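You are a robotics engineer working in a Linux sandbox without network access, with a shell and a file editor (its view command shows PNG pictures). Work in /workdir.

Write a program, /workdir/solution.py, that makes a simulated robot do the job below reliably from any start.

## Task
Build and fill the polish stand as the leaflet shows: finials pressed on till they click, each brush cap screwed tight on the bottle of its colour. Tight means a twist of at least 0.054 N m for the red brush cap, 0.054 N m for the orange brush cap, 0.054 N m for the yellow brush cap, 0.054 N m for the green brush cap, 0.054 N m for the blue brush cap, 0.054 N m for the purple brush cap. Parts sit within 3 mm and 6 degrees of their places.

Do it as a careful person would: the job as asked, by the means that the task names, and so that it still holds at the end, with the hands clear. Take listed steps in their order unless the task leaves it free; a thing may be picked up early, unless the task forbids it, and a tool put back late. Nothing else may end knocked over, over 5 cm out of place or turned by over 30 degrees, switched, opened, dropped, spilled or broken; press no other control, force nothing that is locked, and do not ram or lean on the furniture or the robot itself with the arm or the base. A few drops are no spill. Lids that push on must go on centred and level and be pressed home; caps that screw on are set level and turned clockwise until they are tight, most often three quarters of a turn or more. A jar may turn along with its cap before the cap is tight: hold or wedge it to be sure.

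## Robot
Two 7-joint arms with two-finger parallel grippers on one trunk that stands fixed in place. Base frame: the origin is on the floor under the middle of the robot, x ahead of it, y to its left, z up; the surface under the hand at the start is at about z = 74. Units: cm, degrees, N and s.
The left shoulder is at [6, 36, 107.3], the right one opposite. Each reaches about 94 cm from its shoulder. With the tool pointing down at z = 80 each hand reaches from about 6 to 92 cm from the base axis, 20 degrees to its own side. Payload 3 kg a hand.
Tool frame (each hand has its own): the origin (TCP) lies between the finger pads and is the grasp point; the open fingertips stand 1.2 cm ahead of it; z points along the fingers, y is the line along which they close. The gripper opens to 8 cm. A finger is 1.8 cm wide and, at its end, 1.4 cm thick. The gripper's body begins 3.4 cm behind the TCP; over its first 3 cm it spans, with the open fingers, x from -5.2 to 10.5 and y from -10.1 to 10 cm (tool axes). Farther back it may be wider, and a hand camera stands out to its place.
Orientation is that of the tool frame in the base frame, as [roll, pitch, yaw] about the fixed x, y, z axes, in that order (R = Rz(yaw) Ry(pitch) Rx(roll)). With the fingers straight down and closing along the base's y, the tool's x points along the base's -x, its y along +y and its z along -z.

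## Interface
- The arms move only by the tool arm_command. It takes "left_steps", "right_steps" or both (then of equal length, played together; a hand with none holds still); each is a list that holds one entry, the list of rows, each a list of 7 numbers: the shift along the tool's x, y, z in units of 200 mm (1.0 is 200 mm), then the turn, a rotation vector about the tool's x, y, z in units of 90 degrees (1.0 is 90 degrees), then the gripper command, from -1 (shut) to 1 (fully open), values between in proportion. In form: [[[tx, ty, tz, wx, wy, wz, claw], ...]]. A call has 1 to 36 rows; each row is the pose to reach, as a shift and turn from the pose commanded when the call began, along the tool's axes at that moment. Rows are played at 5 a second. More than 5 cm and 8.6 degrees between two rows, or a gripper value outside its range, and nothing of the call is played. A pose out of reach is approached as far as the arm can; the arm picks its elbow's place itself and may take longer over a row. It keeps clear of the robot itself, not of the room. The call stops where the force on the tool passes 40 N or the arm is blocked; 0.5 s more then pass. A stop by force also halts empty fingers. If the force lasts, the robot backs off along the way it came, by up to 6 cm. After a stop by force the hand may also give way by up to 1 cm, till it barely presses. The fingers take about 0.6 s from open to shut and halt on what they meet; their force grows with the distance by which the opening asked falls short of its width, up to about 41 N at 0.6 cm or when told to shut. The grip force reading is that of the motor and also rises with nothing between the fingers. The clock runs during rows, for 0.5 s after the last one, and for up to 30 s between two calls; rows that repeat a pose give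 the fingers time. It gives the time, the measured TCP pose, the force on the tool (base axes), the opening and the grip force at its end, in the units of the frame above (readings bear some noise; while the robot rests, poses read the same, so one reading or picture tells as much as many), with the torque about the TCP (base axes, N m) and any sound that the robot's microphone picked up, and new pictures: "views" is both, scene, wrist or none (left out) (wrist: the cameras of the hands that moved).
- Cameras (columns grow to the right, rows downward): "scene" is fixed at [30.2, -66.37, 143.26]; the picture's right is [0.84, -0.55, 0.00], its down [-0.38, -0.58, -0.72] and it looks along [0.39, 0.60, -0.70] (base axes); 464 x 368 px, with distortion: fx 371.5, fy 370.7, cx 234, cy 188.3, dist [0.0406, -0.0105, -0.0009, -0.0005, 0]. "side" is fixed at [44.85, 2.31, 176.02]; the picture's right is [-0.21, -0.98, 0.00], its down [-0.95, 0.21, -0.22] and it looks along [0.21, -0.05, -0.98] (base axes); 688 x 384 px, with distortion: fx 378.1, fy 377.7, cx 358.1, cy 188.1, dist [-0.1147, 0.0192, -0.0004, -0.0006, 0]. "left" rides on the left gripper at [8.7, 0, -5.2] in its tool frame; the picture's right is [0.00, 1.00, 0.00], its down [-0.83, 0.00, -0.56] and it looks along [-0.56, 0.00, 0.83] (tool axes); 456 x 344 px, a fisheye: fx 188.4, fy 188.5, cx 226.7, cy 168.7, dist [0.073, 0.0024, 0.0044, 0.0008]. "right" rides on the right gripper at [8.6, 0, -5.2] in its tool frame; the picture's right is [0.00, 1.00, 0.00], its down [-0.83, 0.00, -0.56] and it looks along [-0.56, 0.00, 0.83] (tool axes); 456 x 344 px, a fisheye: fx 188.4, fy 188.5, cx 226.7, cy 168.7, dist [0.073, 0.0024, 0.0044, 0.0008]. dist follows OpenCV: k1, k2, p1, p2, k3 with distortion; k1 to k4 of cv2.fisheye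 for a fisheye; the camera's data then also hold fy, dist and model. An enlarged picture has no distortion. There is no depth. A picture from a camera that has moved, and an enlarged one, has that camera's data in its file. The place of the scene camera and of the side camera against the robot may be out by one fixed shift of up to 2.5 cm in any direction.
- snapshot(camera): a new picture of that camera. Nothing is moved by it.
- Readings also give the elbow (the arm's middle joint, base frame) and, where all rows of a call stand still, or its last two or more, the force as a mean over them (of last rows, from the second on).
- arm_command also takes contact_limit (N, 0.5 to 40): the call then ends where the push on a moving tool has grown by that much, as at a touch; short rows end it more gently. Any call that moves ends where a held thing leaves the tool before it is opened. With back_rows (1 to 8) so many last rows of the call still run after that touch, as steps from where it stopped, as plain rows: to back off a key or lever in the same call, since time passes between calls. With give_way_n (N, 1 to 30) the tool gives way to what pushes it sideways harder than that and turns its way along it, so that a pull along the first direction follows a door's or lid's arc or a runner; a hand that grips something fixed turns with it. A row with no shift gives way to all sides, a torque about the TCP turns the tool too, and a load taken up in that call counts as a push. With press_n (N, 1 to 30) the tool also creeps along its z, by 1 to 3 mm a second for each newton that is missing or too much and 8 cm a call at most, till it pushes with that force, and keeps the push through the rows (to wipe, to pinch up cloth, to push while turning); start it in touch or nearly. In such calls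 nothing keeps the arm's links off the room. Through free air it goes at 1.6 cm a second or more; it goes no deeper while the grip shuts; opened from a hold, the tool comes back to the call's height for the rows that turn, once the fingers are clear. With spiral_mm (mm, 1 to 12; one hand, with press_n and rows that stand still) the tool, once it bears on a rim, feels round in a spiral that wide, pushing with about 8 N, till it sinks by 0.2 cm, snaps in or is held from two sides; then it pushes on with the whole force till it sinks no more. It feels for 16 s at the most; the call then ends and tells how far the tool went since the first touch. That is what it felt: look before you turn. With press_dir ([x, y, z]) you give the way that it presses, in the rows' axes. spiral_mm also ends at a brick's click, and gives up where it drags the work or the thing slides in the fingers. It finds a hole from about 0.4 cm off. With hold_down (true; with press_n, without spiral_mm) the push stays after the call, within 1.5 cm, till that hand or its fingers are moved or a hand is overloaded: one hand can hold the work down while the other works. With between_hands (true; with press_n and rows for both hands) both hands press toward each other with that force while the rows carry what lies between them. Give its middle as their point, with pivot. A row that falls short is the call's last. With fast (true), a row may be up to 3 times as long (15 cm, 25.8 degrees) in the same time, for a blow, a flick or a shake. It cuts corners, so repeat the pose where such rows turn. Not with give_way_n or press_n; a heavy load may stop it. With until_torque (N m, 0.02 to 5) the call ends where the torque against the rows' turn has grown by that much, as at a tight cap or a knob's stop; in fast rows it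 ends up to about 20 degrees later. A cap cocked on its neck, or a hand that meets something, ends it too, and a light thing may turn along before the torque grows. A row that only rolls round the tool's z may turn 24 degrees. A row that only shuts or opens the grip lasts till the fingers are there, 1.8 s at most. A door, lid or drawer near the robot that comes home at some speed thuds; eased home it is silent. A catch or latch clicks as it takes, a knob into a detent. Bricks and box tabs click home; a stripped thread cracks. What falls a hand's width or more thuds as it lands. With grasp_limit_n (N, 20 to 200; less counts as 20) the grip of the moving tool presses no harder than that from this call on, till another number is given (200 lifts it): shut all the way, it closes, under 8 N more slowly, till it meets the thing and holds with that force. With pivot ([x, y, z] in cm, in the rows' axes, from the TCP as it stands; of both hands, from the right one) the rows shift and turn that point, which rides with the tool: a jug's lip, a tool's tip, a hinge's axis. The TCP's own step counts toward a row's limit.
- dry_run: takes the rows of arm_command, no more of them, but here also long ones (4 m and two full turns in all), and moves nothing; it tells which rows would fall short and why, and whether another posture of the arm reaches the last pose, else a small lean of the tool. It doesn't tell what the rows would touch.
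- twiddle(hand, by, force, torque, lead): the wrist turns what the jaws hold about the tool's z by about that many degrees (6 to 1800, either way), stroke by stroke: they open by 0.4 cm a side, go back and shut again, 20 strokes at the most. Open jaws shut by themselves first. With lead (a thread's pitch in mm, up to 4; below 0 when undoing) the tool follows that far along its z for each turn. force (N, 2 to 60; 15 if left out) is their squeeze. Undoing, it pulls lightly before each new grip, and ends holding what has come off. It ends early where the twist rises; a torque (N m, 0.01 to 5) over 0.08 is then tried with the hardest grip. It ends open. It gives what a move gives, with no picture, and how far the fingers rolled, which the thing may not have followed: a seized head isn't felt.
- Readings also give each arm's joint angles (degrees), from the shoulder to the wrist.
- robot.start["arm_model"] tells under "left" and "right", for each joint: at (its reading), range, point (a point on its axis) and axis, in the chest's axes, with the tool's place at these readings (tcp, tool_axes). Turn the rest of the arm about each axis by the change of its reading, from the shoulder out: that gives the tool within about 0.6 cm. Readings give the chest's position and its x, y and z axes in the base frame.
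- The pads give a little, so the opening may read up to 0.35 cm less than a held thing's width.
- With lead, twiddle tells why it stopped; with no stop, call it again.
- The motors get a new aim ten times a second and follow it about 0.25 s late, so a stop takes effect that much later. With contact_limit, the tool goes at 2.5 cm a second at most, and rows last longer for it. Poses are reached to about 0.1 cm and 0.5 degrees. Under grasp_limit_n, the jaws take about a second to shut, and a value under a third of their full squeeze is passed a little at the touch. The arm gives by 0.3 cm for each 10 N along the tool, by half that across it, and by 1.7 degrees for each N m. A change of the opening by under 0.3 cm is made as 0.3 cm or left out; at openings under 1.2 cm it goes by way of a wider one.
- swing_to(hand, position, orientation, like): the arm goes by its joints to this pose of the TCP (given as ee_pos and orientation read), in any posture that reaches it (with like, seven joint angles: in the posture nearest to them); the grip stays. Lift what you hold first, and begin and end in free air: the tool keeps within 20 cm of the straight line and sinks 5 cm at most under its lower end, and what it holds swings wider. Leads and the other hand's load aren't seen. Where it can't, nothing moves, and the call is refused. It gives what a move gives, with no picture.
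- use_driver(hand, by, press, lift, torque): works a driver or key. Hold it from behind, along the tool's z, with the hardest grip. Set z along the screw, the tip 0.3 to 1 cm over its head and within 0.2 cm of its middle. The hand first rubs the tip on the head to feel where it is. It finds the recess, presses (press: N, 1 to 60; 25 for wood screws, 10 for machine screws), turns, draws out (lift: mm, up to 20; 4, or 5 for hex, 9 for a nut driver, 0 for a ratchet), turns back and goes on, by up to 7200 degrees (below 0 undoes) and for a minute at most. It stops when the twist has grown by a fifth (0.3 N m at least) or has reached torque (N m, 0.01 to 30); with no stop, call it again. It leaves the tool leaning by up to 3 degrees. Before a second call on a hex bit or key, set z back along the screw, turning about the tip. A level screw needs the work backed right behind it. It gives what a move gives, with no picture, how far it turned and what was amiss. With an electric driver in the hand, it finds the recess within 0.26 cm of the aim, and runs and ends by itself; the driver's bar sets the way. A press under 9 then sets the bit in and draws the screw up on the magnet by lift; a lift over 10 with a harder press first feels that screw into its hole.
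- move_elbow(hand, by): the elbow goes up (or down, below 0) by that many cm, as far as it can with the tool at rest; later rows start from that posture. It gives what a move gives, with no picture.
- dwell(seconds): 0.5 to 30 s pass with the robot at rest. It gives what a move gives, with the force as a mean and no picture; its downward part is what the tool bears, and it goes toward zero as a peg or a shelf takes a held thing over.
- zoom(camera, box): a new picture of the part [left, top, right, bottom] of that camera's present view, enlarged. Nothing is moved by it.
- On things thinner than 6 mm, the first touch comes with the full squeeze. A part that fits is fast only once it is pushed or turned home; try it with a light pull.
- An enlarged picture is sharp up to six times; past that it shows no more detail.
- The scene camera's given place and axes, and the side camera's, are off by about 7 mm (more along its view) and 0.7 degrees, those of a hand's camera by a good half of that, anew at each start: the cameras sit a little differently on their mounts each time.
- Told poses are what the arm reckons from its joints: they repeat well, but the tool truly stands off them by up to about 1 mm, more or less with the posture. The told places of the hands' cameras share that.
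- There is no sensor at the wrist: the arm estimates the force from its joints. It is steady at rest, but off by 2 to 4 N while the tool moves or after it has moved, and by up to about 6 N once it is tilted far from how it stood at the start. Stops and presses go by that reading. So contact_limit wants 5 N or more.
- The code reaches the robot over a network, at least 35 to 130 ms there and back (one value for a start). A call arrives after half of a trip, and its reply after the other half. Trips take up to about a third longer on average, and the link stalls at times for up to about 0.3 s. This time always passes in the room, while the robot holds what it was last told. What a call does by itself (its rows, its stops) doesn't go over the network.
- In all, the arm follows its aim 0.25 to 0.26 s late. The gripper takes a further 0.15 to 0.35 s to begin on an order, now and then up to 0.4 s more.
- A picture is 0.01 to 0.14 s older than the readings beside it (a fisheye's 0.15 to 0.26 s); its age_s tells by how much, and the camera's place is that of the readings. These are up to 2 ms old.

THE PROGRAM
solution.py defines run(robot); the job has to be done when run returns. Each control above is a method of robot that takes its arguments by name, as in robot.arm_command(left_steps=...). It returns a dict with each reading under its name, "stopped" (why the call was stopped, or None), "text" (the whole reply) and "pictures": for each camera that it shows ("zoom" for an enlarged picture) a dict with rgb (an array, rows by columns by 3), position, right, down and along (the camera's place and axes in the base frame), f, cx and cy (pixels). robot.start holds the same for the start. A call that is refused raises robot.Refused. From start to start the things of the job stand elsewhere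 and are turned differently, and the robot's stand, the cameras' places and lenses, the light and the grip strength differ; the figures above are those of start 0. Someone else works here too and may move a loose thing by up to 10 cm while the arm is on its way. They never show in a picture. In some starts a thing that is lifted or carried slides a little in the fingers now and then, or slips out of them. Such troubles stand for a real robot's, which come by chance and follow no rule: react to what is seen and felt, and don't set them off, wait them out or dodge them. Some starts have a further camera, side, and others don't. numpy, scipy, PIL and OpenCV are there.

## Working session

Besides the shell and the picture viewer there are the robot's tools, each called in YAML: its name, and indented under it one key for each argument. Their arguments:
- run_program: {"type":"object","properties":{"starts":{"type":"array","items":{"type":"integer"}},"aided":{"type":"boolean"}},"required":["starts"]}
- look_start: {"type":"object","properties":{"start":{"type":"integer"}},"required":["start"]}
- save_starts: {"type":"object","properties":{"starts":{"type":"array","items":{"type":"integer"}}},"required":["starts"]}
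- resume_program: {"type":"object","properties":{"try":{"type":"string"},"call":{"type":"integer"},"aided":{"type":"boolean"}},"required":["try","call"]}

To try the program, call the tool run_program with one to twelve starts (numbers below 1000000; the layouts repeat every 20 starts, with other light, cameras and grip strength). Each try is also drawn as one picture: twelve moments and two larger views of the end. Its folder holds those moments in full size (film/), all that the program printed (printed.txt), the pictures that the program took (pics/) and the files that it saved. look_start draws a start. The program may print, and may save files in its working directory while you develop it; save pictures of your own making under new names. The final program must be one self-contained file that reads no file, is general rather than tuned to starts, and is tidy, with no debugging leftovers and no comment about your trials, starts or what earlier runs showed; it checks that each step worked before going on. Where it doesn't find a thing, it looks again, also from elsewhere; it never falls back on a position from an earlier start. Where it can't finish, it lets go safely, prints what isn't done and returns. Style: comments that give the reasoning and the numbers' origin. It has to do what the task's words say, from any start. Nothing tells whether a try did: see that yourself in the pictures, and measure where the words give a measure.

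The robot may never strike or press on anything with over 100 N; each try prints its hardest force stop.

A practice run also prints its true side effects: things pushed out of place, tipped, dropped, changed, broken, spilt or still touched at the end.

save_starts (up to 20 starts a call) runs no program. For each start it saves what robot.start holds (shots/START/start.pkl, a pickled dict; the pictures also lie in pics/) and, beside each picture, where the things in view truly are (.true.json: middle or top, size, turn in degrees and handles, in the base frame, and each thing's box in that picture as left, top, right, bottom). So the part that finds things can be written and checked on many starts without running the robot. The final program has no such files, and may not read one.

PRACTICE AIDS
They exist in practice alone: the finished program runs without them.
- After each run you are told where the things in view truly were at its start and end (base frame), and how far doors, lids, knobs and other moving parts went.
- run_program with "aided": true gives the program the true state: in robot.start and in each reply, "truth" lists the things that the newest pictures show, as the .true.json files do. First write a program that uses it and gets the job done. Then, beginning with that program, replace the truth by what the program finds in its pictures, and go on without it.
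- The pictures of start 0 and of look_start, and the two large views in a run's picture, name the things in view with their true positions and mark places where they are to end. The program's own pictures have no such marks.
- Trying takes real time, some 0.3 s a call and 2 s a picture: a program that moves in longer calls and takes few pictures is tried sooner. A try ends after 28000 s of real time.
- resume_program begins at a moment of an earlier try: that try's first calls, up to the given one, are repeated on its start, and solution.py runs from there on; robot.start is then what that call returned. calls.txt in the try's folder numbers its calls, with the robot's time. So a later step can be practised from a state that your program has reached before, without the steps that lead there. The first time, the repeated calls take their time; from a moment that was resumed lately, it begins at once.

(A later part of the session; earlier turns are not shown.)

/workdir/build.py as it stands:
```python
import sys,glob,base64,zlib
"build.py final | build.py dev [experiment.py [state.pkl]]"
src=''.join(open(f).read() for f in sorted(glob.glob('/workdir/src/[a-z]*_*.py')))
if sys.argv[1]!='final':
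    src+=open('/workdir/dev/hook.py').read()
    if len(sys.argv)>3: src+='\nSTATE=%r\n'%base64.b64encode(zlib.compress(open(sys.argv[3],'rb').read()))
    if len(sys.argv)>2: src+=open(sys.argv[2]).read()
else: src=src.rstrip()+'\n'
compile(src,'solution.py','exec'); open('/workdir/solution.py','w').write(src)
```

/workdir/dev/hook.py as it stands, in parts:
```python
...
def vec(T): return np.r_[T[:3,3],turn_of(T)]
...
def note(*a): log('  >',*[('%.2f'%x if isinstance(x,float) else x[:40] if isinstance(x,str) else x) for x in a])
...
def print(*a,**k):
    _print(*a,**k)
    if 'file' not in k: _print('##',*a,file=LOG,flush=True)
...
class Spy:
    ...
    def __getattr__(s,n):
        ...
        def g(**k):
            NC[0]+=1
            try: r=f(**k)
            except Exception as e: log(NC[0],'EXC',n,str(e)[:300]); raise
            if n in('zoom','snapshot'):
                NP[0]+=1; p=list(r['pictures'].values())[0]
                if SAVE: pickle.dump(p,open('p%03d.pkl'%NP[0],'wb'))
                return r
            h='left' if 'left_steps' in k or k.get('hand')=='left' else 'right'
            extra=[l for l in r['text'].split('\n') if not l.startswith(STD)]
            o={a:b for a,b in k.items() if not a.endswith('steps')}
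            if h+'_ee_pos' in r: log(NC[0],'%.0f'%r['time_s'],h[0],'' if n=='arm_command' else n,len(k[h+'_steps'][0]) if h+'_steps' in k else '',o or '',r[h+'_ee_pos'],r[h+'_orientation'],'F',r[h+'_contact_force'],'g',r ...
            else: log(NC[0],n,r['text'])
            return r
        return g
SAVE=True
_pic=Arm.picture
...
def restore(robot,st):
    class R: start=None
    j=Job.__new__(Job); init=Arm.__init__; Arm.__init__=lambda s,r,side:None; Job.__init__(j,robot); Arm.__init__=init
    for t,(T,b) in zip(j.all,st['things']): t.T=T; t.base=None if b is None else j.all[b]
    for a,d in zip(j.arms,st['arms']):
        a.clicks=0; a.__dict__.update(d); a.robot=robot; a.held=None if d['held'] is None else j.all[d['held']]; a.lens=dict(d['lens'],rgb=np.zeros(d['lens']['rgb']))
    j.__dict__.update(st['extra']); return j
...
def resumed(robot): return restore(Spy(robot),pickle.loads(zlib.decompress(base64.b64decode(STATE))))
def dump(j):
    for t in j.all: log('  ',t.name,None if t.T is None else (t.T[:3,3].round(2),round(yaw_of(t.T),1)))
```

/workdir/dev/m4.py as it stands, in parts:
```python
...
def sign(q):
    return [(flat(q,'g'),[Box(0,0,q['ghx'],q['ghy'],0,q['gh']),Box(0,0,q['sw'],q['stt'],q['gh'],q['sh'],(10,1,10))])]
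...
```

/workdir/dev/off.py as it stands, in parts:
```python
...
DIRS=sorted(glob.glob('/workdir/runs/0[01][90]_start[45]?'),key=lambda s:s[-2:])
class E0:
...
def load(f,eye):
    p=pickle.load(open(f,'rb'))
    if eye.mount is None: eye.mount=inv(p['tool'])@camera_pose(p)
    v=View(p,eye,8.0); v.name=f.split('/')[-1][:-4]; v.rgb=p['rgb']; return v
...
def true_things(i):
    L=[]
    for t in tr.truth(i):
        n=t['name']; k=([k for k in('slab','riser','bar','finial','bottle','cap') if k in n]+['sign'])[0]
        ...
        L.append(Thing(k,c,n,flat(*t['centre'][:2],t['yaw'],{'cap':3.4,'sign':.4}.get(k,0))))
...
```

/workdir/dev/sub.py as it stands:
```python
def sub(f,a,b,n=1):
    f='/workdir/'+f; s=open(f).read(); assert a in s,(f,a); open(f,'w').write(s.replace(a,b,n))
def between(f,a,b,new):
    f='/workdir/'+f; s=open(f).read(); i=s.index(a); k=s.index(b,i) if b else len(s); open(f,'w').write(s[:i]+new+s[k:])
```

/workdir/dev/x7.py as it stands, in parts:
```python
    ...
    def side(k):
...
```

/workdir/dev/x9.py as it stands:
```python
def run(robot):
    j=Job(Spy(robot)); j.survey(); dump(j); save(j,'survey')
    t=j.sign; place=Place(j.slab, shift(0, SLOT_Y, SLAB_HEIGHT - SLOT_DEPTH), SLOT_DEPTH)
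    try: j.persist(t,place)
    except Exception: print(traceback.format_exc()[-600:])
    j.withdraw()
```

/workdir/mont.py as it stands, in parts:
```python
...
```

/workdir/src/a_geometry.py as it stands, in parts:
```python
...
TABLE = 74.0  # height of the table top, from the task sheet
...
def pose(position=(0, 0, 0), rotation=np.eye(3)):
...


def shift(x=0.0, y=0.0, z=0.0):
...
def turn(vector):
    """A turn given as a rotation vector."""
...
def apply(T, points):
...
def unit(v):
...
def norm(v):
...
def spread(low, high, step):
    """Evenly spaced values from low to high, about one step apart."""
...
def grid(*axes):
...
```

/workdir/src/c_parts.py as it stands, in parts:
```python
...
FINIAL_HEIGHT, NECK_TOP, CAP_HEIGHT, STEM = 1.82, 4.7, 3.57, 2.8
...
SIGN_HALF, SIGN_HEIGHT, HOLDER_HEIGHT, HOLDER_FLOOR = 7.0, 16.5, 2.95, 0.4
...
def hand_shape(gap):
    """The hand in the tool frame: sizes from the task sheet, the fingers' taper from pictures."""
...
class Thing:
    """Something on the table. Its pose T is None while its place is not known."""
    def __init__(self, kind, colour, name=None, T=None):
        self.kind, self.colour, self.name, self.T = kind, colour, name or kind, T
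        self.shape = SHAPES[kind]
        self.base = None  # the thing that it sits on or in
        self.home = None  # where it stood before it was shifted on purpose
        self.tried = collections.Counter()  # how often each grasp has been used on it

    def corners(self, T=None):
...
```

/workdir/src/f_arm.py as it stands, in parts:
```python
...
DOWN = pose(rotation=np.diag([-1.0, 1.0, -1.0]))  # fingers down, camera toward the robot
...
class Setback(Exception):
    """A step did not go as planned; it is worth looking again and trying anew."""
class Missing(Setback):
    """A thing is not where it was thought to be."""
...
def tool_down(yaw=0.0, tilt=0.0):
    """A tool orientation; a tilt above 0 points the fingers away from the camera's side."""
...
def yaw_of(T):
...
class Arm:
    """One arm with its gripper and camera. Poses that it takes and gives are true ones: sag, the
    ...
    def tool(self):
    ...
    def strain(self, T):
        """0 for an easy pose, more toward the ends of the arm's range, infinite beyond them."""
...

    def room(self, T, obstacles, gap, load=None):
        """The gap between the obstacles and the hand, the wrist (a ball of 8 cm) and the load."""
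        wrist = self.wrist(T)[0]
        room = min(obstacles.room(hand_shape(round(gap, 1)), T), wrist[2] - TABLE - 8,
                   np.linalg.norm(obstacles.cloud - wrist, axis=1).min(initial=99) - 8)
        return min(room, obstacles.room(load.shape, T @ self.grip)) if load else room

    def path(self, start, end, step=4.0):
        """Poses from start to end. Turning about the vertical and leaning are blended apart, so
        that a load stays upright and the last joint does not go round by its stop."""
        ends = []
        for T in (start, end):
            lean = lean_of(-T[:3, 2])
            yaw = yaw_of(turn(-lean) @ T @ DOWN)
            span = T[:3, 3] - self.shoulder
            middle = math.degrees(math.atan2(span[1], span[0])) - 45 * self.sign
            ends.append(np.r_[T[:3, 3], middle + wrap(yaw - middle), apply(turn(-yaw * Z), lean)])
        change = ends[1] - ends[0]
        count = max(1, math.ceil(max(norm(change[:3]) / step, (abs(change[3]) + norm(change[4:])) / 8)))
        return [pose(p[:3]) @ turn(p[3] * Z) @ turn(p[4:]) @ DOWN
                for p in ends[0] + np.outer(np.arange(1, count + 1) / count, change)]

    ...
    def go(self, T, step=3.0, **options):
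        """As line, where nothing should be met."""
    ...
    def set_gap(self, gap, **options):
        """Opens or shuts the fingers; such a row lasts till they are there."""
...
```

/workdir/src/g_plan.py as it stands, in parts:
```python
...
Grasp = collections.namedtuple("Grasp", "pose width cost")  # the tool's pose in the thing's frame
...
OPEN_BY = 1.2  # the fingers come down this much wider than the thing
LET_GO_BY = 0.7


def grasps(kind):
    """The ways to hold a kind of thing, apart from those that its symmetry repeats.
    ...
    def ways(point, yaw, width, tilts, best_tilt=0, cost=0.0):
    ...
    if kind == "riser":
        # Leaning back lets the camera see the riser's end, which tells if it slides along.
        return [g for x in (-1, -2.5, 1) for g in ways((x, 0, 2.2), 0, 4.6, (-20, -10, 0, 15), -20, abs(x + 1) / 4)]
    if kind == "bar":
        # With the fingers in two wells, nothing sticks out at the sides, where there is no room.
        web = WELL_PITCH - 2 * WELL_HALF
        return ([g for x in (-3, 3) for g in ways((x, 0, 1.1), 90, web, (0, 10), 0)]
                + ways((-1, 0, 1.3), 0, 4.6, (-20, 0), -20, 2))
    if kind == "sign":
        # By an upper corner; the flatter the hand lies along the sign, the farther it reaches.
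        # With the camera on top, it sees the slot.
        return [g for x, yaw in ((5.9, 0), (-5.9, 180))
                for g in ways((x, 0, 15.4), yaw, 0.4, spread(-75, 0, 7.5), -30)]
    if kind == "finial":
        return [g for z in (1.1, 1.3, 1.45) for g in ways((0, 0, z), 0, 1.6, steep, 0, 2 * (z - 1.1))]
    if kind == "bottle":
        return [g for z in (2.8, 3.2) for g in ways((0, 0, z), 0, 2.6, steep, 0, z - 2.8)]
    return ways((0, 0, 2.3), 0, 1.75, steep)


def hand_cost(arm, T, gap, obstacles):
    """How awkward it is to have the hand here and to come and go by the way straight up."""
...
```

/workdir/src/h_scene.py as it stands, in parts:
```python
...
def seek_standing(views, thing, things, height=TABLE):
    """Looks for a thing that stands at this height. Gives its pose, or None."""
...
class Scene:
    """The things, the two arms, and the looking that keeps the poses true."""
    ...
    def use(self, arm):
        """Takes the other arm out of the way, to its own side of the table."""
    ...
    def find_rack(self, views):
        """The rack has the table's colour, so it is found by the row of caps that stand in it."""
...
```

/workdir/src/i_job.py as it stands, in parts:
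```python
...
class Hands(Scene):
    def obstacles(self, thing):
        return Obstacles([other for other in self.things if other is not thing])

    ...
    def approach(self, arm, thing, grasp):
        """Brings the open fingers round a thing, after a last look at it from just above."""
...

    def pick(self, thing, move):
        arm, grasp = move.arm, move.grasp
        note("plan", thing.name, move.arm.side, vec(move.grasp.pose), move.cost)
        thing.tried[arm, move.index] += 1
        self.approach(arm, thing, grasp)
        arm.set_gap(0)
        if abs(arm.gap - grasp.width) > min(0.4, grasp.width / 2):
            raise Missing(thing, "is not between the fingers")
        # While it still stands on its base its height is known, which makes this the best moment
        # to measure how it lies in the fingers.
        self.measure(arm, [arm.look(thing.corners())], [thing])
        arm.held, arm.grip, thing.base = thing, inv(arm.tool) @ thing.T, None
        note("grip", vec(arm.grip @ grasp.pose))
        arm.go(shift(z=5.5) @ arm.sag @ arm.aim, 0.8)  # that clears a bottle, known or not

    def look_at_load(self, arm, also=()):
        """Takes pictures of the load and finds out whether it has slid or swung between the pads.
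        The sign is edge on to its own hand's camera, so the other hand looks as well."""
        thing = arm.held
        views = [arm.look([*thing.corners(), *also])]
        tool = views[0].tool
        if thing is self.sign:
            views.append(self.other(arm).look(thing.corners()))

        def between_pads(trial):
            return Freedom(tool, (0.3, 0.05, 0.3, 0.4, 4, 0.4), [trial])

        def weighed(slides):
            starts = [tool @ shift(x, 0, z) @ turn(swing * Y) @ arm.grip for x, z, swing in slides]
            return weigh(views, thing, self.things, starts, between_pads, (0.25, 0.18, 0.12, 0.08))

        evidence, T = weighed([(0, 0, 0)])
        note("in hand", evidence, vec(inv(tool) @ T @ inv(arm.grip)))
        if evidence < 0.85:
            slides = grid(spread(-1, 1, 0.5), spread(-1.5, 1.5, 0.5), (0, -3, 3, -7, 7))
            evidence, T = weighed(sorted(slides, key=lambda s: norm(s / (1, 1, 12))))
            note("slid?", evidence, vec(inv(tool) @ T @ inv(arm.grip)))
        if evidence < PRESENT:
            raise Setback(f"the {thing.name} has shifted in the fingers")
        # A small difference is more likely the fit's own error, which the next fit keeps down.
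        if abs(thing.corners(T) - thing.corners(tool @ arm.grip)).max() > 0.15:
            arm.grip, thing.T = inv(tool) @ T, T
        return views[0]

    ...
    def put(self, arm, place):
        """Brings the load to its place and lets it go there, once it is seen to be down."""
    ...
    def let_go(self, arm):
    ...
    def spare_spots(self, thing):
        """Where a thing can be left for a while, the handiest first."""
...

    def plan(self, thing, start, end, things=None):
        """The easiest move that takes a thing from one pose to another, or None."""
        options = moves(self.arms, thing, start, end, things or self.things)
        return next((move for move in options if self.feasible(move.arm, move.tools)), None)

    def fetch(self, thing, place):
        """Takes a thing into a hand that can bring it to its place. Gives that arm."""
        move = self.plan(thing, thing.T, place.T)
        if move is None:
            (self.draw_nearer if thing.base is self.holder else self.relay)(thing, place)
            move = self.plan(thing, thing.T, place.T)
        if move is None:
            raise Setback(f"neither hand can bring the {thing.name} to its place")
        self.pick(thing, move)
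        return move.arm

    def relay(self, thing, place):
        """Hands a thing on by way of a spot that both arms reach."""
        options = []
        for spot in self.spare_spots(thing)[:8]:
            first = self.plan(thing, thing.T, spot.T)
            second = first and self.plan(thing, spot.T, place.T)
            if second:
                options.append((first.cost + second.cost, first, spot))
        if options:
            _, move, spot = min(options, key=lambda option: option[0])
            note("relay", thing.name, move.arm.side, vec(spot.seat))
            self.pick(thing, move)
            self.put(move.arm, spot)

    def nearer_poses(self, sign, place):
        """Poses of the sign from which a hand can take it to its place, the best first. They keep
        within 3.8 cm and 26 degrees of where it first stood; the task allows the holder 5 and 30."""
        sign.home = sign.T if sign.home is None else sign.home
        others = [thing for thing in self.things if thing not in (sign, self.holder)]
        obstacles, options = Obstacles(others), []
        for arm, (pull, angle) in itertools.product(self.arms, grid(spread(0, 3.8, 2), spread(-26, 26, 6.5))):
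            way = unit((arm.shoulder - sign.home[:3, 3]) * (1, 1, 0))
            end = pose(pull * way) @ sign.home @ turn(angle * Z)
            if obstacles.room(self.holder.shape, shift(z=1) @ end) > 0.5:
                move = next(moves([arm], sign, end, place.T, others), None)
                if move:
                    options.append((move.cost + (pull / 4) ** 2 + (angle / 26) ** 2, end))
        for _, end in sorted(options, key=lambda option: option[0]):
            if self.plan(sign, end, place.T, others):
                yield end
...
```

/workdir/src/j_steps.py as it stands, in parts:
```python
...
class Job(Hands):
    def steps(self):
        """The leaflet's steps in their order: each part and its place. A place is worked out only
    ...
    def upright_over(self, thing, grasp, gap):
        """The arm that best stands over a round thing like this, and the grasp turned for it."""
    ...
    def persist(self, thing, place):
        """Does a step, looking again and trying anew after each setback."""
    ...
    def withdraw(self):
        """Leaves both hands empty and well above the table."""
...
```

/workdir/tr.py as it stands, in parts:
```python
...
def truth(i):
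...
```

```bash
cd /workdir; cp -r src src_bak_0730; python3 - <<'E'
exec(open('/workdir/dev/sub.py').read())
between('src/f_arm.py','    def room(self, T, obstacles, gap, load=None):','    def path(','''    def room(self, T, obstacles, gap, load=None):
        """The gap between the obstacles and the hand, the forearm and the load. The forearm is taken
        as a row of balls; pictures show that it ends in a fork that stands out 13 cm to one side."""
        wrist = self.wrist(T)[0]
        back = unit(self.shoulder - wrist)
        fork = wrist + 7 * self.sign * unit(np.cross(back, T[:3, 2]))
        room = obstacles.room(hand_shape(round(gap, 1)), T)
        for centre, radius in ((wrist, 8), (wrist + 10 * back, 7), (wrist + 20 * back, 7), (fork, 6), (fork + 10 * back, 6)):
            nearest = np.linalg.norm(obstacles.cloud - centre, axis=1).min(initial=centre[2] - TABLE)
            room = min(room, nearest - radius)
        return min(room, obstacles.room(load.shape, T @ self.grip)) if load else room

''')
between('src/g_plan.py','    if kind == "sign":','    if kind == "finial":','''    if kind == "sign":
        # By an upper corner, leaning outward along the sign, with the camera on either side.
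        tilts = spread(-60, 15, 7.5)
        return [g for x, yaw in ((5.9, 0), (-5.9, 180)) for flip in (1, -1)
                for g in ways((x, 0, SIGN_HELD), yaw + 90 - 90 * flip, 0.4, flip * tilts, -25 * flip)]
''')
sub('src/g_plan.py','LET_GO_BY = 0.7\n','LET_GO_BY = 0.7\nSIGN_HELD = SIGN_HEIGHT - 1.1  # the pads then just cover the corner\n')
between('src/i_job.py','    def fetch(self, thing, place):',None,'''    def fetch(self, thing, place):
        """Takes a thing into a hand that can bring it to its place. Gives that arm."""
        if thing.base is self.holder:
            return self.pull_out(thing, place)
        move = self.plan(thing, thing.T, place.T)
        if move is None and (self.relay(thing, place) or self.rake(thing, place)):
            return self.fetch(thing, place)
        if move is None:
            raise Setback(f"neither hand can bring the {thing.name} to its place")
        self.pick(thing, move)
        return move.arm

    def relay(self, thing, place):
        """Hands a thing on by way of a spot that both arms reach. Tells whether there is one."""
        options = []
        for spot in self.spare_spots(thing)[:8]:
            first = self.plan(thing, thing.T, spot.T)
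            second = first and self.plan(thing, spot.T, place.T)
            if second:
                options.append((first.cost + second.cost, first, spot))
        if options:
            _, move, spot = min(options, key=lambda option: option[0])
            note("relay", thing.name, move.arm.side, vec(spot.seat))
            self.pick(thing, move)
            self.put(move.arm, spot)
        return bool(options)

    def rake(self, block, place):
        """Draws a long block aside with the shut fingertips, where the hand, which is 20 cm wide,
        has no room to grasp it. Tells whether that was of any use."""
        if block.kind not in ("riser", "bar"):
            return False
        obstacles, (_, half_width, half_height) = self.obstacles(block), block.shape.halves[0, :3]
        for pull, tilt, arm, spin in itertools.product(range(2, 9), (0, 12, 25), self.arms, (0, 180)):
            start = block.T @ turn(spin * Z)
            end = start @ shift(y=-pull)
            hook = shift(0, half_width + 1.0, max(0.5, 2 * half_height - 1.5)) @ tool_down(90, tilt) @ shift(z=-1.2)
            tools = [start @ shift(y=0.6) @ hook, end @ hook]
            if (sum(hand_cost(arm, T, 0, obstacles) for T in tools) < math.inf
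                    and all(obstacles.room(block.shape, start @ shift(0, -y, 1)) > 0.5 for y in range(1, pull + 1))
                    and self.plan(block, end, place.T)):
                note("rake", arm.side, pull, tilt)
                self.approach(arm, block, Grasp(inv(block.T) @ tools[0], -OPEN_BY, 0))
                arm.go(tools[1], 0.4, rest=2, contact_limit=15)
                block.T = end
                self.let_go(arm)
                return True
        return False

    def pull_out(self, sign, place):
        """Takes the sign out of its holder. The fingers have to lie along its faces, which leaves
        a far sign out of reach. But a hand that leans toward the robot reaches farther, the more so
        with its fingers wide open: the far one tips the sign and its light holder toward the hand.
        The holder settles back as the sign comes out."""
        for lean in range(0, 29, 2):
            short = min(SIGN_HELD * math.sin(math.radians(lean)), 3.2)  # open fingers span 4 each way
            met = sign.T @ shift(z=SIGN_HELD) @ turn(lean * X) @ shift(0, -short, -SIGN_HELD)
            move = self.plan(sign, met, place.T)
            if move:
                break
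        else:
            raise Setback("neither hand can bring the sign to its place")
        arm, grasp = move.arm, move.grasp
        note("plan", arm.side, lean, vec(grasp.pose), move.cost)
        sign.tried[arm, move.index] += 1
        self.approach(arm, sign, Grasp(inv(sign.T) @ move.tools[0], grasp.width + 2 * short, 0))
        edge = shift(0, -self.holder.shape.halves[0, 1], -HOLDER_FLOOR)
        tipped = sign.T @ edge @ turn(lean * X) @ inv(edge)
        arm.go(tipped @ grasp.pose, 0.3)
        for gap in np.arange(arm.gap - 1, 1.2, -1):  # by steps, so that it is not flung over
            arm.set_gap(gap)
        self.grab(arm, sign, grasp)
        arm.held, arm.grip, sign.base = sign, inv(grasp.pose), None
        arm.go(tipped @ shift(z=5.5) @ grasp.pose, 0.4)
        return arm
''')
sub('src/i_job.py','''    def pick(self, thing, move):
''','''    def grab(self, arm, thing, grasp):
        arm.set_gap(0)
        if abs(arm.gap - grasp.width) > min(0.4, grasp.width / 2):
            raise Missing(thing, "is not between the fingers")

    def pick(self, thing, move):
''')
sub('src/i_job.py','''        arm.set_gap(0)
        if abs(arm.gap - grasp.width) > min(0.4, grasp.width / 2):
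            raise Missing(thing, "is not between the fingers")
        # While''','''        self.grab(arm, thing, grasp)
        # While''')
sub('src/i_job.py','''    def plan(self, thing, start, end, things=None):''','''    def plan(self, thing, start, end):''')
sub('src/i_job.py','things or self.things','self.things')
sub('src/c_parts.py','''        self.home = None  # where it stood before it was shifted on purpose
''','')
sub('src/i_job.py','''            slides = grid(spread(-1, 1, 0.5), spread(-1.5, 1.5, 0.5), (0, -3, 3, -7, 7))
            evidence, T = weighed(sorted(slides, key=lambda s: norm(s / (1, 1, 12))))
''','''            slides = grid(spread(-1, 1, 0.5), spread(-1, 2.5, 0.5), (0, -3, 3, -7, 7, -12, 12))
            evidence, T = weighed(sorted(slides, key=lambda s: norm(s / (1, 1, 12))))
''')
sub('src/i_job.py','''            starts = [tool @ shift(x, 0, z) @ turn(swing * Y) @ arm.grip for x, z, swing in slides]
''','''            down = -unit(tool[2, :3] * (1, 0, 1))  # the way that its weight draws it along the pads
            starts = [tool @ pose(aside * np.cross(Y, down) + drop * down) @ turn(swing * Y) @ arm.grip
                      for aside, drop, swing in slides]
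''')
E
cat > dev/planall.py <<'E'
"offline: plans every step of every layout from the true poses"
exec(open('/workdir/dev/rp.py').read())
from tr import truth
R=[]; note=lambda *a: R.append(a)
Arm.can_reach=lambda s,p: True
Scene.use=lambda s,a:a
for t in truth(8): print(t['name'],t['centre'],t.get('yaw'))
E
python3 dev/planall.py; cat tr.py; grep -A26 "STEP riser" runs/030_start88/log.txt | cut -c1-150
```

```text
marble slab [64.2, -27.9, 78.0] -66.0
riser block [83.4, -51.7, 75.7] -93.0
well bar [56.6, -59.3, 74.7] -92.0
well bar [70.3, -56.3, 74.7] -71.0
colour sign [94.9, -17.8, 82.6] -111.0
red polish bottle [53.9, -3.6, 76.3] -67.0
orange polish bottle [58.5, -10.2, 76.3] -98.0
yellow polish bottle [66.1, 0.3, 76.3] -61.0
green polish bottle [63.1, 10.8, 76.3] -57.0
blue polish bottle [54.2, 1.5, 76.3] -77.0
purple polish bottle [67.2, -9.4, 76.3] -113.0
brass finial [84.0, -20.5, 74.9] -97.0
brass finial [83.5, -30.8, 74.9] -110.0
red brush cap [74.6, 7.8, 77.8] -95.0
orange brush cap [73.5, -4.7, 77.8] -95.0
yellow brush cap [75.3, 16.2, 77.8] -95.0
import json,glob,pickle
def truth(i):
    T=[]
    for f in sorted(glob.glob(f'shots/{i}/pics/*.true.json')):
        for t in json.load(open(f))['things']:
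            t=dict(t); t.pop('box',None)
            if t not in T: T.append(t)
    return T
if __name__=='__main__':
    from collections import defaultdict
    D=defaultdict(list)
    for i in range(20):
        for t in truth(i): D[t['name']].append((i,t))
    for n,L in D.items():
        print(n,len(L),set(tuple(t['size']) for i,t in L),set(tuple(t['foot_top_z']) for i,t in L))
        print('   ',' '.join(f"{i}:({t['centre'][0]:.0f},{t['centre'][1]:.0f},{t['yaw']:.0f})" for i,t in L))
    for i in range(20):
        s=pickle.load(open(f'shots/{i}/start.pkl','rb'))
        print(i,s['left_ee_pos'],s['right_ee_pos'],s['chest position'],{c:(p['rgb'].shape[:2],round(p['f'])) for c,p in s['pictures'].items()},s['pictures']['scene']['position'])
==== STEP riser cpu 24
   slab (array([ 64.27, -27.85,  74.  ]), -66.0)
   leaflet (array([ 89.11, -53.33,  74.3 ]), -87.0)
   sign (array([ 95.04, -17.69,  74.4 ]), -110.9)
   holder (array([ 95.25, -17.76,  74.  ]), -111.4)
   riser (array([ 83.53, -51.6 ,  74.  ]), -92.8)
   well bar (array([ 56.64, -59.24,  74.  ]), -91.6)
   well bar (array([ 70.43, -56.17,  74.  ]), -70.6)
   red bottle (array([53.97, -3.54, 74.  ]), 22.9)
   orange bottle (array([ 58.58, -10.17,  74.  ]), 82.1)
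   yellow bottle (array([66.16,  0.42, 74.  ]), 28.9)
   green bottle (array([63.16, 10.88, 74.  ]), 33.6)
   blue bottle (array([54.24,  1.62, 74.  ]), 13.6)
   purple bottle (array([67.27, -9.3 , 74.  ]), 66.5)
   red cap (array([74.66,  7.94, 77.4 ]), 0.0)
   orange cap (array([73.58, -4.62, 77.4 ]), 0.0)
   yellow cap (array([75.36, 16.34, 77.4 ]), 0.0)
   green cap (array([73.96, -0.44, 77.4 ]), 0.0)
   blue cap (array([75.03, 12.14, 77.4 ]), 0.0)
   purple cap (array([74.3 ,  3.74, 77.4 ]), 0.0)
   rack (array([74.5 ,  5.84, 74.  ]), -95.0)
   finial (array([ 83.55, -30.71,  74.  ]), -0.0)
   finial (array([ 84.1 , -20.36,  74.  ]), 0.0)
## Setback at the riser: neither hand can bring the riser to its place.
28 69 l  2  [61.66, 4.16, 96.01] [-180.0, -5.1, 80.0] F [-0.4, -0.9, 0.6] g 8.0 0.0 
29 72 l  10 {'contact_limit': 15} [61.59, 4.11, 100.04] [-180.0, -5.1, 80.0] F [1.1, 1.0, -1.6] g 8.0 0.1 
30 76 l  17  [46.0, 51.96, 106.03] [-179.9, -0.1, -179.9] F [0.2, -1.0, -1.2] g 8.0 0.1 
```

```bash
cd /workdir; python3 - <<'E'
exec(open('/workdir/dev/sub.py').read())
sub('src/i_job.py','''            return self.fetch(thing, place)
        if move is None:''','''            move = self.plan(thing, thing.T, place.T)
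        if move is None:''')
E
ls runs/*/st_survey.pkl runs/*/st_00.pkl | tr '\n' ' '
```

```text
runs/011_start2/st_survey.pkl runs/011_start41/st_survey.pkl runs/013_start2/st_survey.pkl runs/013_start41/st_survey.pkl runs/014_start2/st_survey.pkl runs/014_start41/st_survey.pkl runs/015_start2/st_survey.pkl runs/015_start41/st_survey.pkl runs/027_start40/st_survey.pkl runs/027_start48/st_survey.pkl runs/027_start50/st_survey.pkl runs/027_start53/st_survey.pkl runs/029_start60/st_survey.pkl runs/029_start68/st_survey.pkl runs/029_start70/st_survey.pkl runs/030_start88/st_00.pkl runs/030_start90/st_00.pkl 
```

```bash
cd /workdir; ls runs | tr '\n' ' '; ls dev; python3 - <<'E'
import sys; sys.path.insert(0,'/workdir')
from tr import truth
from collections import Counter
print(Counter(t['name'] for i in range(20) for t in truth(i)))
E
ls runs/030_start88 | grep -v '^[pmo][0-9]'; head -c 1500 runs/030_start88/printed.txt
```

```text
002_start2 003_start2 004_start2 005_start2 006_start2 007_start2 008_start20 008_start21 009_start40 009_start41 009_start42 009_start43 009_start44 009_start45 009_start46 009_start47 009_start48 009_start49 010_start50 010_start51 010_start52 010_start53 010_start54 010_start55 010_start56 010_start57 010_start58 010_start59 011_start2 011_start41 012_start2 013_start2 013_start41 014_start2 014_start41 015_start2 015_start41 016_start41 017_start41 018_start41 019_start41 020_start41 021_start41 022_start41 023_start41 024_start41 025_start41 026_start41 027_start40 027_start48 027_start50 027_start53 028_start48 029_start60 029_start68 029_start70 030_start88 030_start90 base0.py
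cal.pkl
col.pkl
e1.py
e2.py
e3.py
e4.py
e5.py
full.py
hook.py
ik.py
lf.py
m1.py
m2.py
m3.py
m4.py
meas.py
off.py
planall.py
pv.py
q.pkl
q2.pkl
q3.pkl
rp.py
signmc.py
signtip.py
sub.py
t1.py
t2.py
t3.py
t4.py
t5.py
t6.py
t7.py
u1.py
u2.py
u3.py
u4.py
x1.py
x2.py
x3.py
x4.py
x5.py
x6.py
x7.py
x8.py
x9.py
y1.py
Counter({'well bar': 40, 'brass finial': 40, 'marble slab': 20, 'riser block': 20, 'colour sign': 20, 'red polish bottle': 20, 'orange polish bottle': 20, 'yellow polish bottle': 20, 'green polish bottle': 20, 'blue polish bottle': 20, 'purple polish bottle': 20, 'red brush cap': 20, 'orange brush cap': 20, 'yellow brush cap': 20})
calls.txt
film
film.png
log.txt
pics
printed.txt
solution.py
st_00.pkl
Setback at the riser: neither hand can bring the riser to its place.
Setback at the riser: neither hand can bring the riser to its place.
Setback at the riser: neither hand can bring the riser to its place.
Setback at the riser: neither hand can bring the riser to its place.
Setback at the riser: neither hand can bring the riser to its place.
Setback at the riser: neither hand can bring the riser to its place.
Giving up: neither hand can bring the riser to its place. Not done: riser, well bar, well bar, finial, finial, red bottle, orange bottle, yellow bottle, green bottle, blue bottle, purple bottle, red cap, orange cap, yellow cap, green cap, blue cap, purple cap, sign.
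```

```bash
cd /workdir; cat dev/off.py | head -40; ls runs/009_start40 | tr '\n' ' '; cat runs/009_start40/printed.txt | head -30; ls dev/*.pkl -la
```

```text
"offline helpers"
import sys,glob,pickle,json,os,time
sys.path.insert(0,'/workdir')
import tr
from mont import mont
for f in sorted(glob.glob('/workdir/src/[a-e]_*.py')): exec(compile(open(f).read(),f,'exec'))
os.chdir('/workdir')
DIRS=sorted(glob.glob('/workdir/runs/0[01][90]_start[45]?'),key=lambda s:s[-2:])
class E0:
    def __init__(s): s.error=np.eye(4); s.held=None; s.mount=None; s.table=None
def load(f,eye):
    p=pickle.load(open(f,'rb'))
    if eye.mount is None: eye.mount=inv(p['tool'])@camera_pose(p)
    v=View(p,eye,8.0); v.name=f.split('/')[-1][:-4]; v.rgb=p['rgb']; return v
def flat(x,y,a,z=0): return shift(x,y,TABLE+z)@turn(a*Z)
def true_things(i):
    L=[]
    for t in tr.truth(i):
        n=t['name']; k=([k for k in('slab','riser','bar','finial','bottle','cap') if k in n]+['sign'])[0]
        c=n.split()[0] if k in('bottle','cap') else {'slab':'white','riser':'black','bar':'brown','finial':'brass','sign':'black'}[k]
        L.append(Thing(k,c,n,flat(*t['centre'][:2],t['yaw'],{'cap':3.4,'sign':.4}.get(k,0))))
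    return L
def overlay(v,subjects,things,z=1,reach=2):
    im=cv2.resize(np.clip(v.rgb[:,:,::-1]*(105/np.median(v.rgb)),0,255).astype(np.uint8),None,fx=z,fy=z)
    for t in subjects:
        P,tg,w=v.edges(t,things)
        if not len(P): continue
        _,off,d=v.match(P,tg,reach)
        for a,o,dd in zip(v.project(P),off,d): cv2.circle(im,tuple(np.round(((a+.5)*z-.5)*16).astype(int)),12,(0,255,0) if dd>0 and abs(o)<reach*.6 else (0,0,255),-1,cv2.LINE_AA,4)
    return im
def vec(T): return np.r_[T[:3,3],turn_of(T)]
np.set_printoptions(precision=3,suppress=True,linewidth=170)
L_c0.pkl L_c0.png L_c1.pkl L_c1.png L_c2.pkl L_c2.png L_c3.pkl L_c3.png L_c4.pkl L_c4.png L_s0.pkl L_s0.png L_s1.pkl L_s1.png R_c0.pkl R_c0.png R_c1.pkl R_c1.png R_c2.pkl R_c2.png R_c3.pkl R_c3.png R_c4.pkl R_c4.png R_s0.pkl R_s0.png R_s1.pkl R_s1.png calls.txt film film.png pics printed.txt solution.py truth.json -rw-r--r-- 1 agent agent 154384 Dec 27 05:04 dev/cal.pkl
-rw-r--r-- 1 agent agent 864149 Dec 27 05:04 dev/col.pkl
-rw-r--r-- 1 agent agent    768 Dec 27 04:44 dev/q.pkl
-rw-r--r-- 1 agent agent   1940 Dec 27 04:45 dev/q2.pkl
-rw-r--r-- 1 agent agent   2525 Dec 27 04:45 dev/q3.pkl
```

```bash
cd /workdir; cat > dev/mkscenes.py <<'E'
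"builds rough scenes of all 20 layouts (truth + leaflet and caps from old survey pictures)"
exec(open('/workdir/dev/off.py').read())
for f in sorted(glob.glob('/workdir/src/[f-h]_*.py')): exec(compile(open(f).read(),f,'exec'))
out={}
for d in DIRS:
    i=int(d[-2:])%20; L=true_things(i); eyes={'L':E0(),'R':E0()}; V=[]
    for n in ('R_s0','R_s1','L_s0','L_s1'):
        v=load(f'{d}/{n}.pkl',eyes[n[0]]); V.append(v)
        if eyes[n[0]].table is None: eyes[n[0]].table=np.median(v.image[:300],(0,1))
    lf=Thing('leaflet','white'); lf.T=seek_standing(V,lf,L); 
    if lf.T is not None: L.append(lf)
    for c in ('green','blue','purple'):
        t=Thing('cap',c,c+' brush cap'); t.T=seek_standing(V,t,L,TABLE+3.4)
        if t.T is not None: L.append(t)
    out[i]=[(t.kind,t.colour,t.T) for t in L]
    print(i,len(L),None if lf.T is None else (lf.T[:2,3].round(),round(yaw_of(lf.T))),flush=True)
pickle.dump(out,open('/workdir/dev/scenes.pkl','wb'))
E
time python3 dev/mkscenes.py
```

```text
0 20 (array([ 87., -28.]), -99)
1 19 (array([ 87., -39.]), -88)Traceback (most recent call last):
  File "/workdir/dev/mkscenes.py", line 8, in <module>
    v=load(f'{d}/{n}.pkl',eyes[n[0]]); V.append(v)
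  File "<string>", line 12, in load
FileNotFoundError: [Errno 2] No such file or directory: '/workdir/runs/019_start41/R_s0.pkl'

real	0m7.972s
user	0m8.011s
sys	0m0.070s
```

```bash
cd /workdir; sed -i "s#runs/0\[01\]\[90\]_start\[45\]?'),key=lambda s:s\[-2:\])#runs/009_start4?')+glob.glob('/workdir/runs/010_start5?'),key=lambda s:s[-2:])#" dev/off.py; time python3 dev/mkscenes.py | tr '\n' ' '
cat > dev/planall.py <<'E'
"offline: plans every step of every layout from the true poses"
exec(open('/workdir/dev/rp.py').read())
R=[]; note=lambda *a: R.append(a)
Arm.can_reach=lambda s,p: True
Scene.use=lambda s,a:a
SC=pickle.load(open('dev/scenes.pkl','rb'))
ST=pickle.load(open('runs/030_start90/st_00.pkl','rb'))
def scene(i):
    j=restore(None,ST)
    for t in j.all: t.T=None; t.base=None
    for k,c,T in SC[i]:
        t=next(t for t in j.all if t.kind==k and t.colour==c and t.T is None); t.T=T.copy()
    for c in j.caps.values():
        if c.T is None: c.T=j.caps['red'].T.copy()
    j.find_rack([]); j.holder.T=j.sign.T@shift(z=-.4); j.sign.base=j.holder
    return j
class Done(Exception): pass
def trial(j):
    out=[]
    def pick(thing,move): out.append('%s%.0f'%(move.arm.side[0],move.cost)); move.arm.held=thing
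    def put(arm,place): arm.held.T=place.T; arm.held.base=place.base; arm.held=None; out.append('>')
    def approach(arm,thing,grasp):
        out.append(str(R[-1]))
        if thing is j.sign: raise Done
    j.pick,j.put,j.approach=pick,put,approach; j.let_go=lambda a:0
    for a in j.arms: a.go=lambda *a,**k:0
    for thing,place in j.steps():
        try: arm=j.fetch(thing,place)
        except Done: break
        except Setback as s: out.append('FAIL '+thing.name)
        for a in j.arms: a.held=None
        thing.T,thing.base=place.T,place.base
        if thing.kind=='cap':
            try: j.upright_over(thing,min(grasps('cap'),key=lambda g:g.cost).pose,2.95)
            except Setback: out.append('NOTURN '+thing.name)
            thing.T=thing.T@shift(z=-.45)
        if thing.kind=='finial':
            try: j.upright_over(thing,shift(z=FINIAL_HEIGHT+1.2)@DOWN,0)
            except Setback: out.append('NOPRESS')
    return ' '.join(out)
if __name__=='__main__':
    for i in map(int,sys.argv[1:]) if sys.argv[1:] else range(20):
        t=time.time(); print(i,trial(scene(i)).replace('array',''),'%.0fs'%(time.time()-t),flush=True)
E
python3 dev/planall.py
```

```text
0 20 (array([ 87., -28.]), -99) 1 19 (array([ 87., -39.]), -88) 2 20 (array([ 88., -34.]), -79) 3 20 (array([ 90., -26.]), -87) 4 20 (array([ 87., -37.]), -99) 5 20 (array([ 86., -29.]), -90) 6 20 (array([ 88., -31.]), -102) 7 20 (array([ 88., -33.]), -96) 8 20 (array([ 89., -53.]), -87) 9 20 (array([ 91., -40.]), -90) 10 20 (array([ 87., -17.]), -78) 11 20 (array([ 89., -30.]), -95) 12 20 (array([ 91., -38.]), -90) 13 20 (array([ 88., -41.]), -79) 14 20 (array([ 87., -32.]), -82) 15 20 (array([ 89., -30.]), -89) 16 20 (array([ 85., -31.]), -95) 17 19 (array([ 87., -25.]), -99) 18 20 (array([ 88., -32.]),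 -81) 19 20 (array([ 90., -35.]), -80) 0 r1 r2 r2 r2 r1 l1 l1 r2 l2 r1 l1 l0 l0 l0 l0 l0 l0 ('plan', 'left', 26, ([ -5.95,   0.  ,  15.8 ,   0.  , 172.5 ,  -0.  ]), np.float64(4.271767811367312)) 17s
1 r0 r2 r2 r1 r2 l1 r1 r1 l1 r1 r1 l0 l1 l1 l0 l1 l1 ('plan', 'right', 0, ([   6.1 ,   -0.  ,   15.75, -173.87,    0.  ,   46.59]), np.float64(0.4520537967192807)) 15s
2 r0 r2 r2 r3 r2 r1 r1 r1 r1 r1 r2 r1 l0 l1 l2 r1 l1 ('plan', 'left', 0, ([ -6.25,   0.  ,  15.6 ,   0.  , 120.  ,  -0.  ]), np.float64(1.6609845558660608)) 19s
3 r1 r2 r2 r1 r1 l1 r1 r1 r1 r1 r1 l1 l0 l1 l0 l1 l1 ('plan', 'right', 0, ([   6.22,   -0.  ,   15.64, -161.44,    0.  ,   79.61]), np.float64(1.6307086386715057)) 18s
4 r0 r2 r2 r1 r1 r1 r1 r1 r1 r1 r1 l1 l1 l1 r1 r1 l1 ('plan', 'left', 0, ([ -6.18,   0.  ,  15.68,   0.  , 135.  ,  -0.  ]), np.float64(0.8965704517973114)) 17s
5 r1 r2 r2 r2 r1 r1 r1 r1 l1 r1 r1 r1 l1 l1 r1 r1 l1 ('plan', 'right', 0, ([   6.18,   -0.  ,   15.68, -166.3 ,    0.  ,   68.88]), np.float64(0.7898769309453048)) 16s
6 r2 r2 r2 r2 r2 r1 r1 r1 FAIL red bottle r1 r1 l1 l0 l1 l1 r1 l1 ('plan', 'left', 0, ([ -6.25,   0.  ,  15.6 ,   0.  , 120.  ,  -0.  ]), np.float64(1.8923751998027771)) 23s
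7 r2 r2 r2 r2 r1 r1 r1 r1 r1 r2 r2 l1 l0 l1 l1 r1 l1 ('plan', 'right', 0, ([   6.25,   -0.  ,   15.6 , -155.88,    0.  ,   90.  ]), np.float64(1.6639773965137017)) 16s
8 ('rake', 'right', 2, 12) r3 r2 r2 r2 r2 r1 r1 r1 r1 r1 r1 r0 l1 r3 r1 r1 r1 ('plan', 'right', 6, ([   6.18,   -0.  ,   15.68, -166.3 ,    0.  ,   68.88]), np.float64(4.253731273309365)) 16s
9 r1 r2 r2 r2 r1 r1 r1 r1 r2 l1 r1 l1 l0 l1 l1 l1 l1 ('plan', 'left', 2, ([ -6.25,   0.  ,  15.6 ,   0.  , 120.  ,  -0.  ]), np.float64(5.989450241134803)) 16s
10 r0 l2 r2 l3 r1 l1 l1 r3 l1 l1 l1 l0 l0 l0 l0 l0 l0 ('plan', 'left', 10, ([   5.95,    0.  ,   15.8 ,   -0.  , -172.5 ,   -0.  ]), np.float64(7.346783169255457)) 16s
11 ('rake', 'right', 2, 12) r1 r2 r2 r2 r2 r1 r1 r1 r1 r1 r2 l2 l0 l1 l1 r1 l1 ('plan', 'right', 0, ([   6.25,   -0.  ,   15.6 , -155.88,    0.  ,   90.  ]), np.float64(3.04470987011535)) 17s
12 r1 r2 r2 r2 r1 r1 r1 r1 l1 r1 r2 l1 l0 l1 l1 r1 l1 ('plan', 'right', 0, ([   6.22,   -0.  ,   15.64, -161.44,    0.  ,   79.61]), np.float64(0.9616032280807786)) 15s
13 r0 r2 r2 r3 r3 r1 r1 r2 l2 r1 r1 l1 l0 l1 l1 r1 l1 ('plan', 'left', 4, ([ -6.25,   0.  ,  15.6 ,   0.  , 120.  ,  -0.  ]), np.float64(4.3179560287739855)) 19s
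14 r0 r2 r2 r2 r2 r1 r1 r1 r1 r1 r1 r1 l1 l1 r1 r1 l1 ('plan', 'right', 0, ([   6.25,   -0.  ,   15.6 , -155.88,    0.  ,   90.  ]), np.float64(1.8169029836153365)) 17s
15 r0 r2 r2 r1 r1 l1 r1 l1 > r1 r1 r1 FAIL yellow bottle l0 l0 l1 l0 r1 l1 ('plan', 'left', 0, ([ -6.22,   0.  ,  15.64,   0.  , 127.5 ,  -0.  ]), np.float64(1.6060163152358244)) 28s
16 r1 r2 r2 r1 r2 r1 r1 r1 l1 r1 l4 r0 l1 l1 r1 r1 l1 ('plan', 'left', 0, ([ -6.1 ,   0.  ,  15.75,   0.  , 150.  ,  -0.  ]), np.float64(0.349061702227238)) 16s
17 r1 r2 r2 r1 r1 l1 r1 r1 r1 r1 r1 l1 l1 l1 l0 r1 l1 ('plan', 'right', 4, ([   6.25,   -0.  ,   15.6 , -155.88,    0.  ,   90.  ]), np.float64(4.744022097125376)) 16s
18 r1 r2 r2 r1 r1 l1 r1 r1 r1 l1 l2 r1 l0 l1 l1 r1 l1 ('plan', 'left', 0, ([ -6.18,   0.  ,  15.68,   0.  , 135.  ,  -0.  ]), np.float64(0.7951633065643352)) 16s
19 r0 r2 r2 r1 r1 l1 r1 r1 r1 r1 r1 l0 l0 l1 r1 r1 l1 ('plan', 'left', 0, ([ -6.18,   0.  ,  15.68,   0.  , 135.  ,  -0.  ]), np.float64(0.6176523474337694)) 17s
real	1m22.041s
user	1m21.018s
sys	0m0.195s
```

```bash
cd /workdir; cat > /tmp/a.py <<'E'
__name__='x'
exec(open('/workdir/dev/planall.py').read())
ims=[]
for i in (6,15,11):
    j=scene(i); im=np.full((400,560,3),255,np.uint8)
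    for t in j.things:
        for h in apply(t.T,t.shape.corners()):
            p=np.c_[(35-h[:,1])*5.6,(102-h[:,0])*5.6]
            col=dict(red=(0,0,255),orange=(0,140,255),yellow=(0,200,220),green=(0,160,0),blue=(255,0,0),purple=(200,0,160)).get(t.colour,(90,90,90))
            cv2.polylines(im,[cv2.convexHull(p.astype(np.int32))],True,col)
    ims.append(im)
    for c,b in j.bottles.items(): print(i,c,b.T[:2,3],round(yaw_of(b.T)))
cv2.imwrite('v/a.png',np.hstack(ims))
E
python3 /tmp/a.py
```

```text
6 red [67.1 11.2] -85
6 orange [51.1 -6. ] -100
6 yellow [66.5  6.2] -118
6 green [49.7 12. ] -71
6 blue [50.7  1.9] -117
6 purple [60.1  3.6] -90
15 red [64.5 10. ] -86
15 orange [59.1  1.7] -117
15 yellow [79.  17.7] -54
15 green [53.4  6.2] -83
15 blue [50.4 -1. ] -86
15 purple [64.2 -0.9] -109
11 red [54.2 10.7] -86
11 orange [48.6 -1. ] -95
11 yellow [67.2 16.9] -86
11 green [60.9 13.3] -102
11 blue [55.6  2.6] -115
11 purple [64.7  3.9] -91
```

View /workdir/v/a.png

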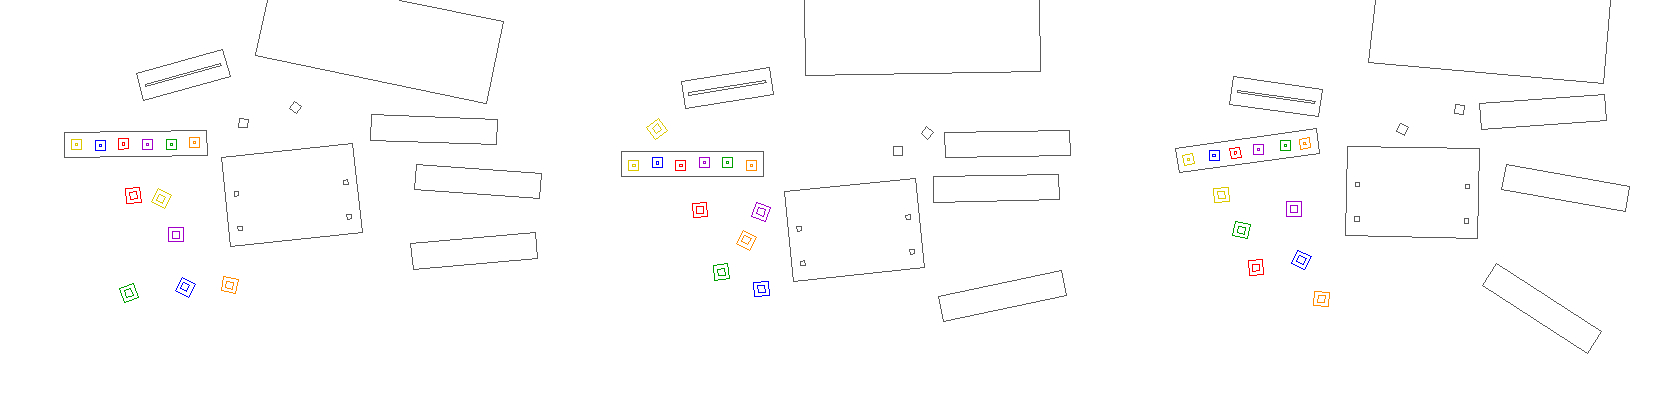

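```bash
cd /workdir; python3 - <<'E'
exec(open('/workdir/dev/sub.py').read())
sub('src/g_plan.py','''        return [g for z in (2.8, 3.2) for g in ways((0, 0, z), 0, 2.6, steep, 0, z - 2.8)]
''','''        # A high grip takes the hand over the caps in the rack; the round neck allows any turn.
        return ([g for z in (2.8, 3.2, 3.6) for g in ways((0, 0, z), 0, 2.6, steep, 0, 4 * (z - 2.8) ** 2)]
                + [g for yaw in range(0, 90, 15) for g in ways((0, 0, 4.6), yaw, 1.2, (0, 15, 25), 0, 8)])
''')
sub('src/i_job.py','range(0, 29, 2)','range(0, 37, 2)')
sub('src/i_job.py','''        tipped = sign.T @ edge @ turn(lean * X) @ inv(edge)
''','''        for angle in range(lean + 1):  # no further than it takes to keep it within reach
            tipped = sign.T @ edge @ turn(angle * X) @ inv(edge)
            if arm.strain(tipped @ grasp.pose) <= arm.strain(move.tools[0]):
                break
''')
E
python3 dev/planall.py 6 15 0; cat > dev/x10.py <<'E'
def run(robot):
    j=resumed(robot); t,place=list(j.steps())[-1]
    j.persist(t,place); j.withdraw()
E
python3 - <<'E'
exec(open('/workdir/dev/sub.py').read())
sub('dev/hook.py',"'F',r[h+'_contact_force']","*([ 'q',np.round(r[h+'_joint angles']).astype(int),'e',r[h+'_elbow']] if JOINTS else []),'F',r[h+'_contact_force']")
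sub('dev/hook.py','SAVE=True','SAVE=True; JOINTS=False')
E
echo "JOINTS=True" >> dev/x10.py; python3 build.py dev dev/x10.py runs/030_start90/st_17.pkl; sed -n 545,550p runs/030_start90/calls.txt | cut -c1-200
```

```text
6 r2 r2 r2 r2 r2 r1 r1 r1 l4 r1 r1 l1 l0 l1 l1 r1 l1 ('plan', 'left', 0, ([ -6.25,   0.  ,  15.6 ,   0.  , 120.  ,  -0.  ]), np.float64(1.8923751998027771)) 16s
15 r0 r2 r2 r1 r1 l1 r1 r8 r1 r1 l6 l0 l0 l1 l0 r1 l1 ('plan', 'left', 0, ([ -6.22,   0.  ,  15.64,   0.  , 127.5 ,  -0.  ]), np.float64(1.6060163152358244)) 17s
0 r1 r2 r2 r2 r1 l1 l1 r2 l3 r1 l1 l0 l0 l0 l0 l0 l0 ('plan', 'left', 26, ([ -5.95,   0.  ,  15.8 ,   0.  , 172.5 ,  -0.  ]), np.float64(4.271767811367312)) 15s
545 1229.9 s arm_command
546 1232.1 s arm_command
547 1232.2 s zoom
548 1233.3 s dry_run
549 1234.7 s arm_command
550 1239.3 s arm_command
```

```bash
cd /workdir; echo "JOINTS=True" >> dev/x9.py; python3 build.py dev dev/x9.py
```

```text
(no output)
```

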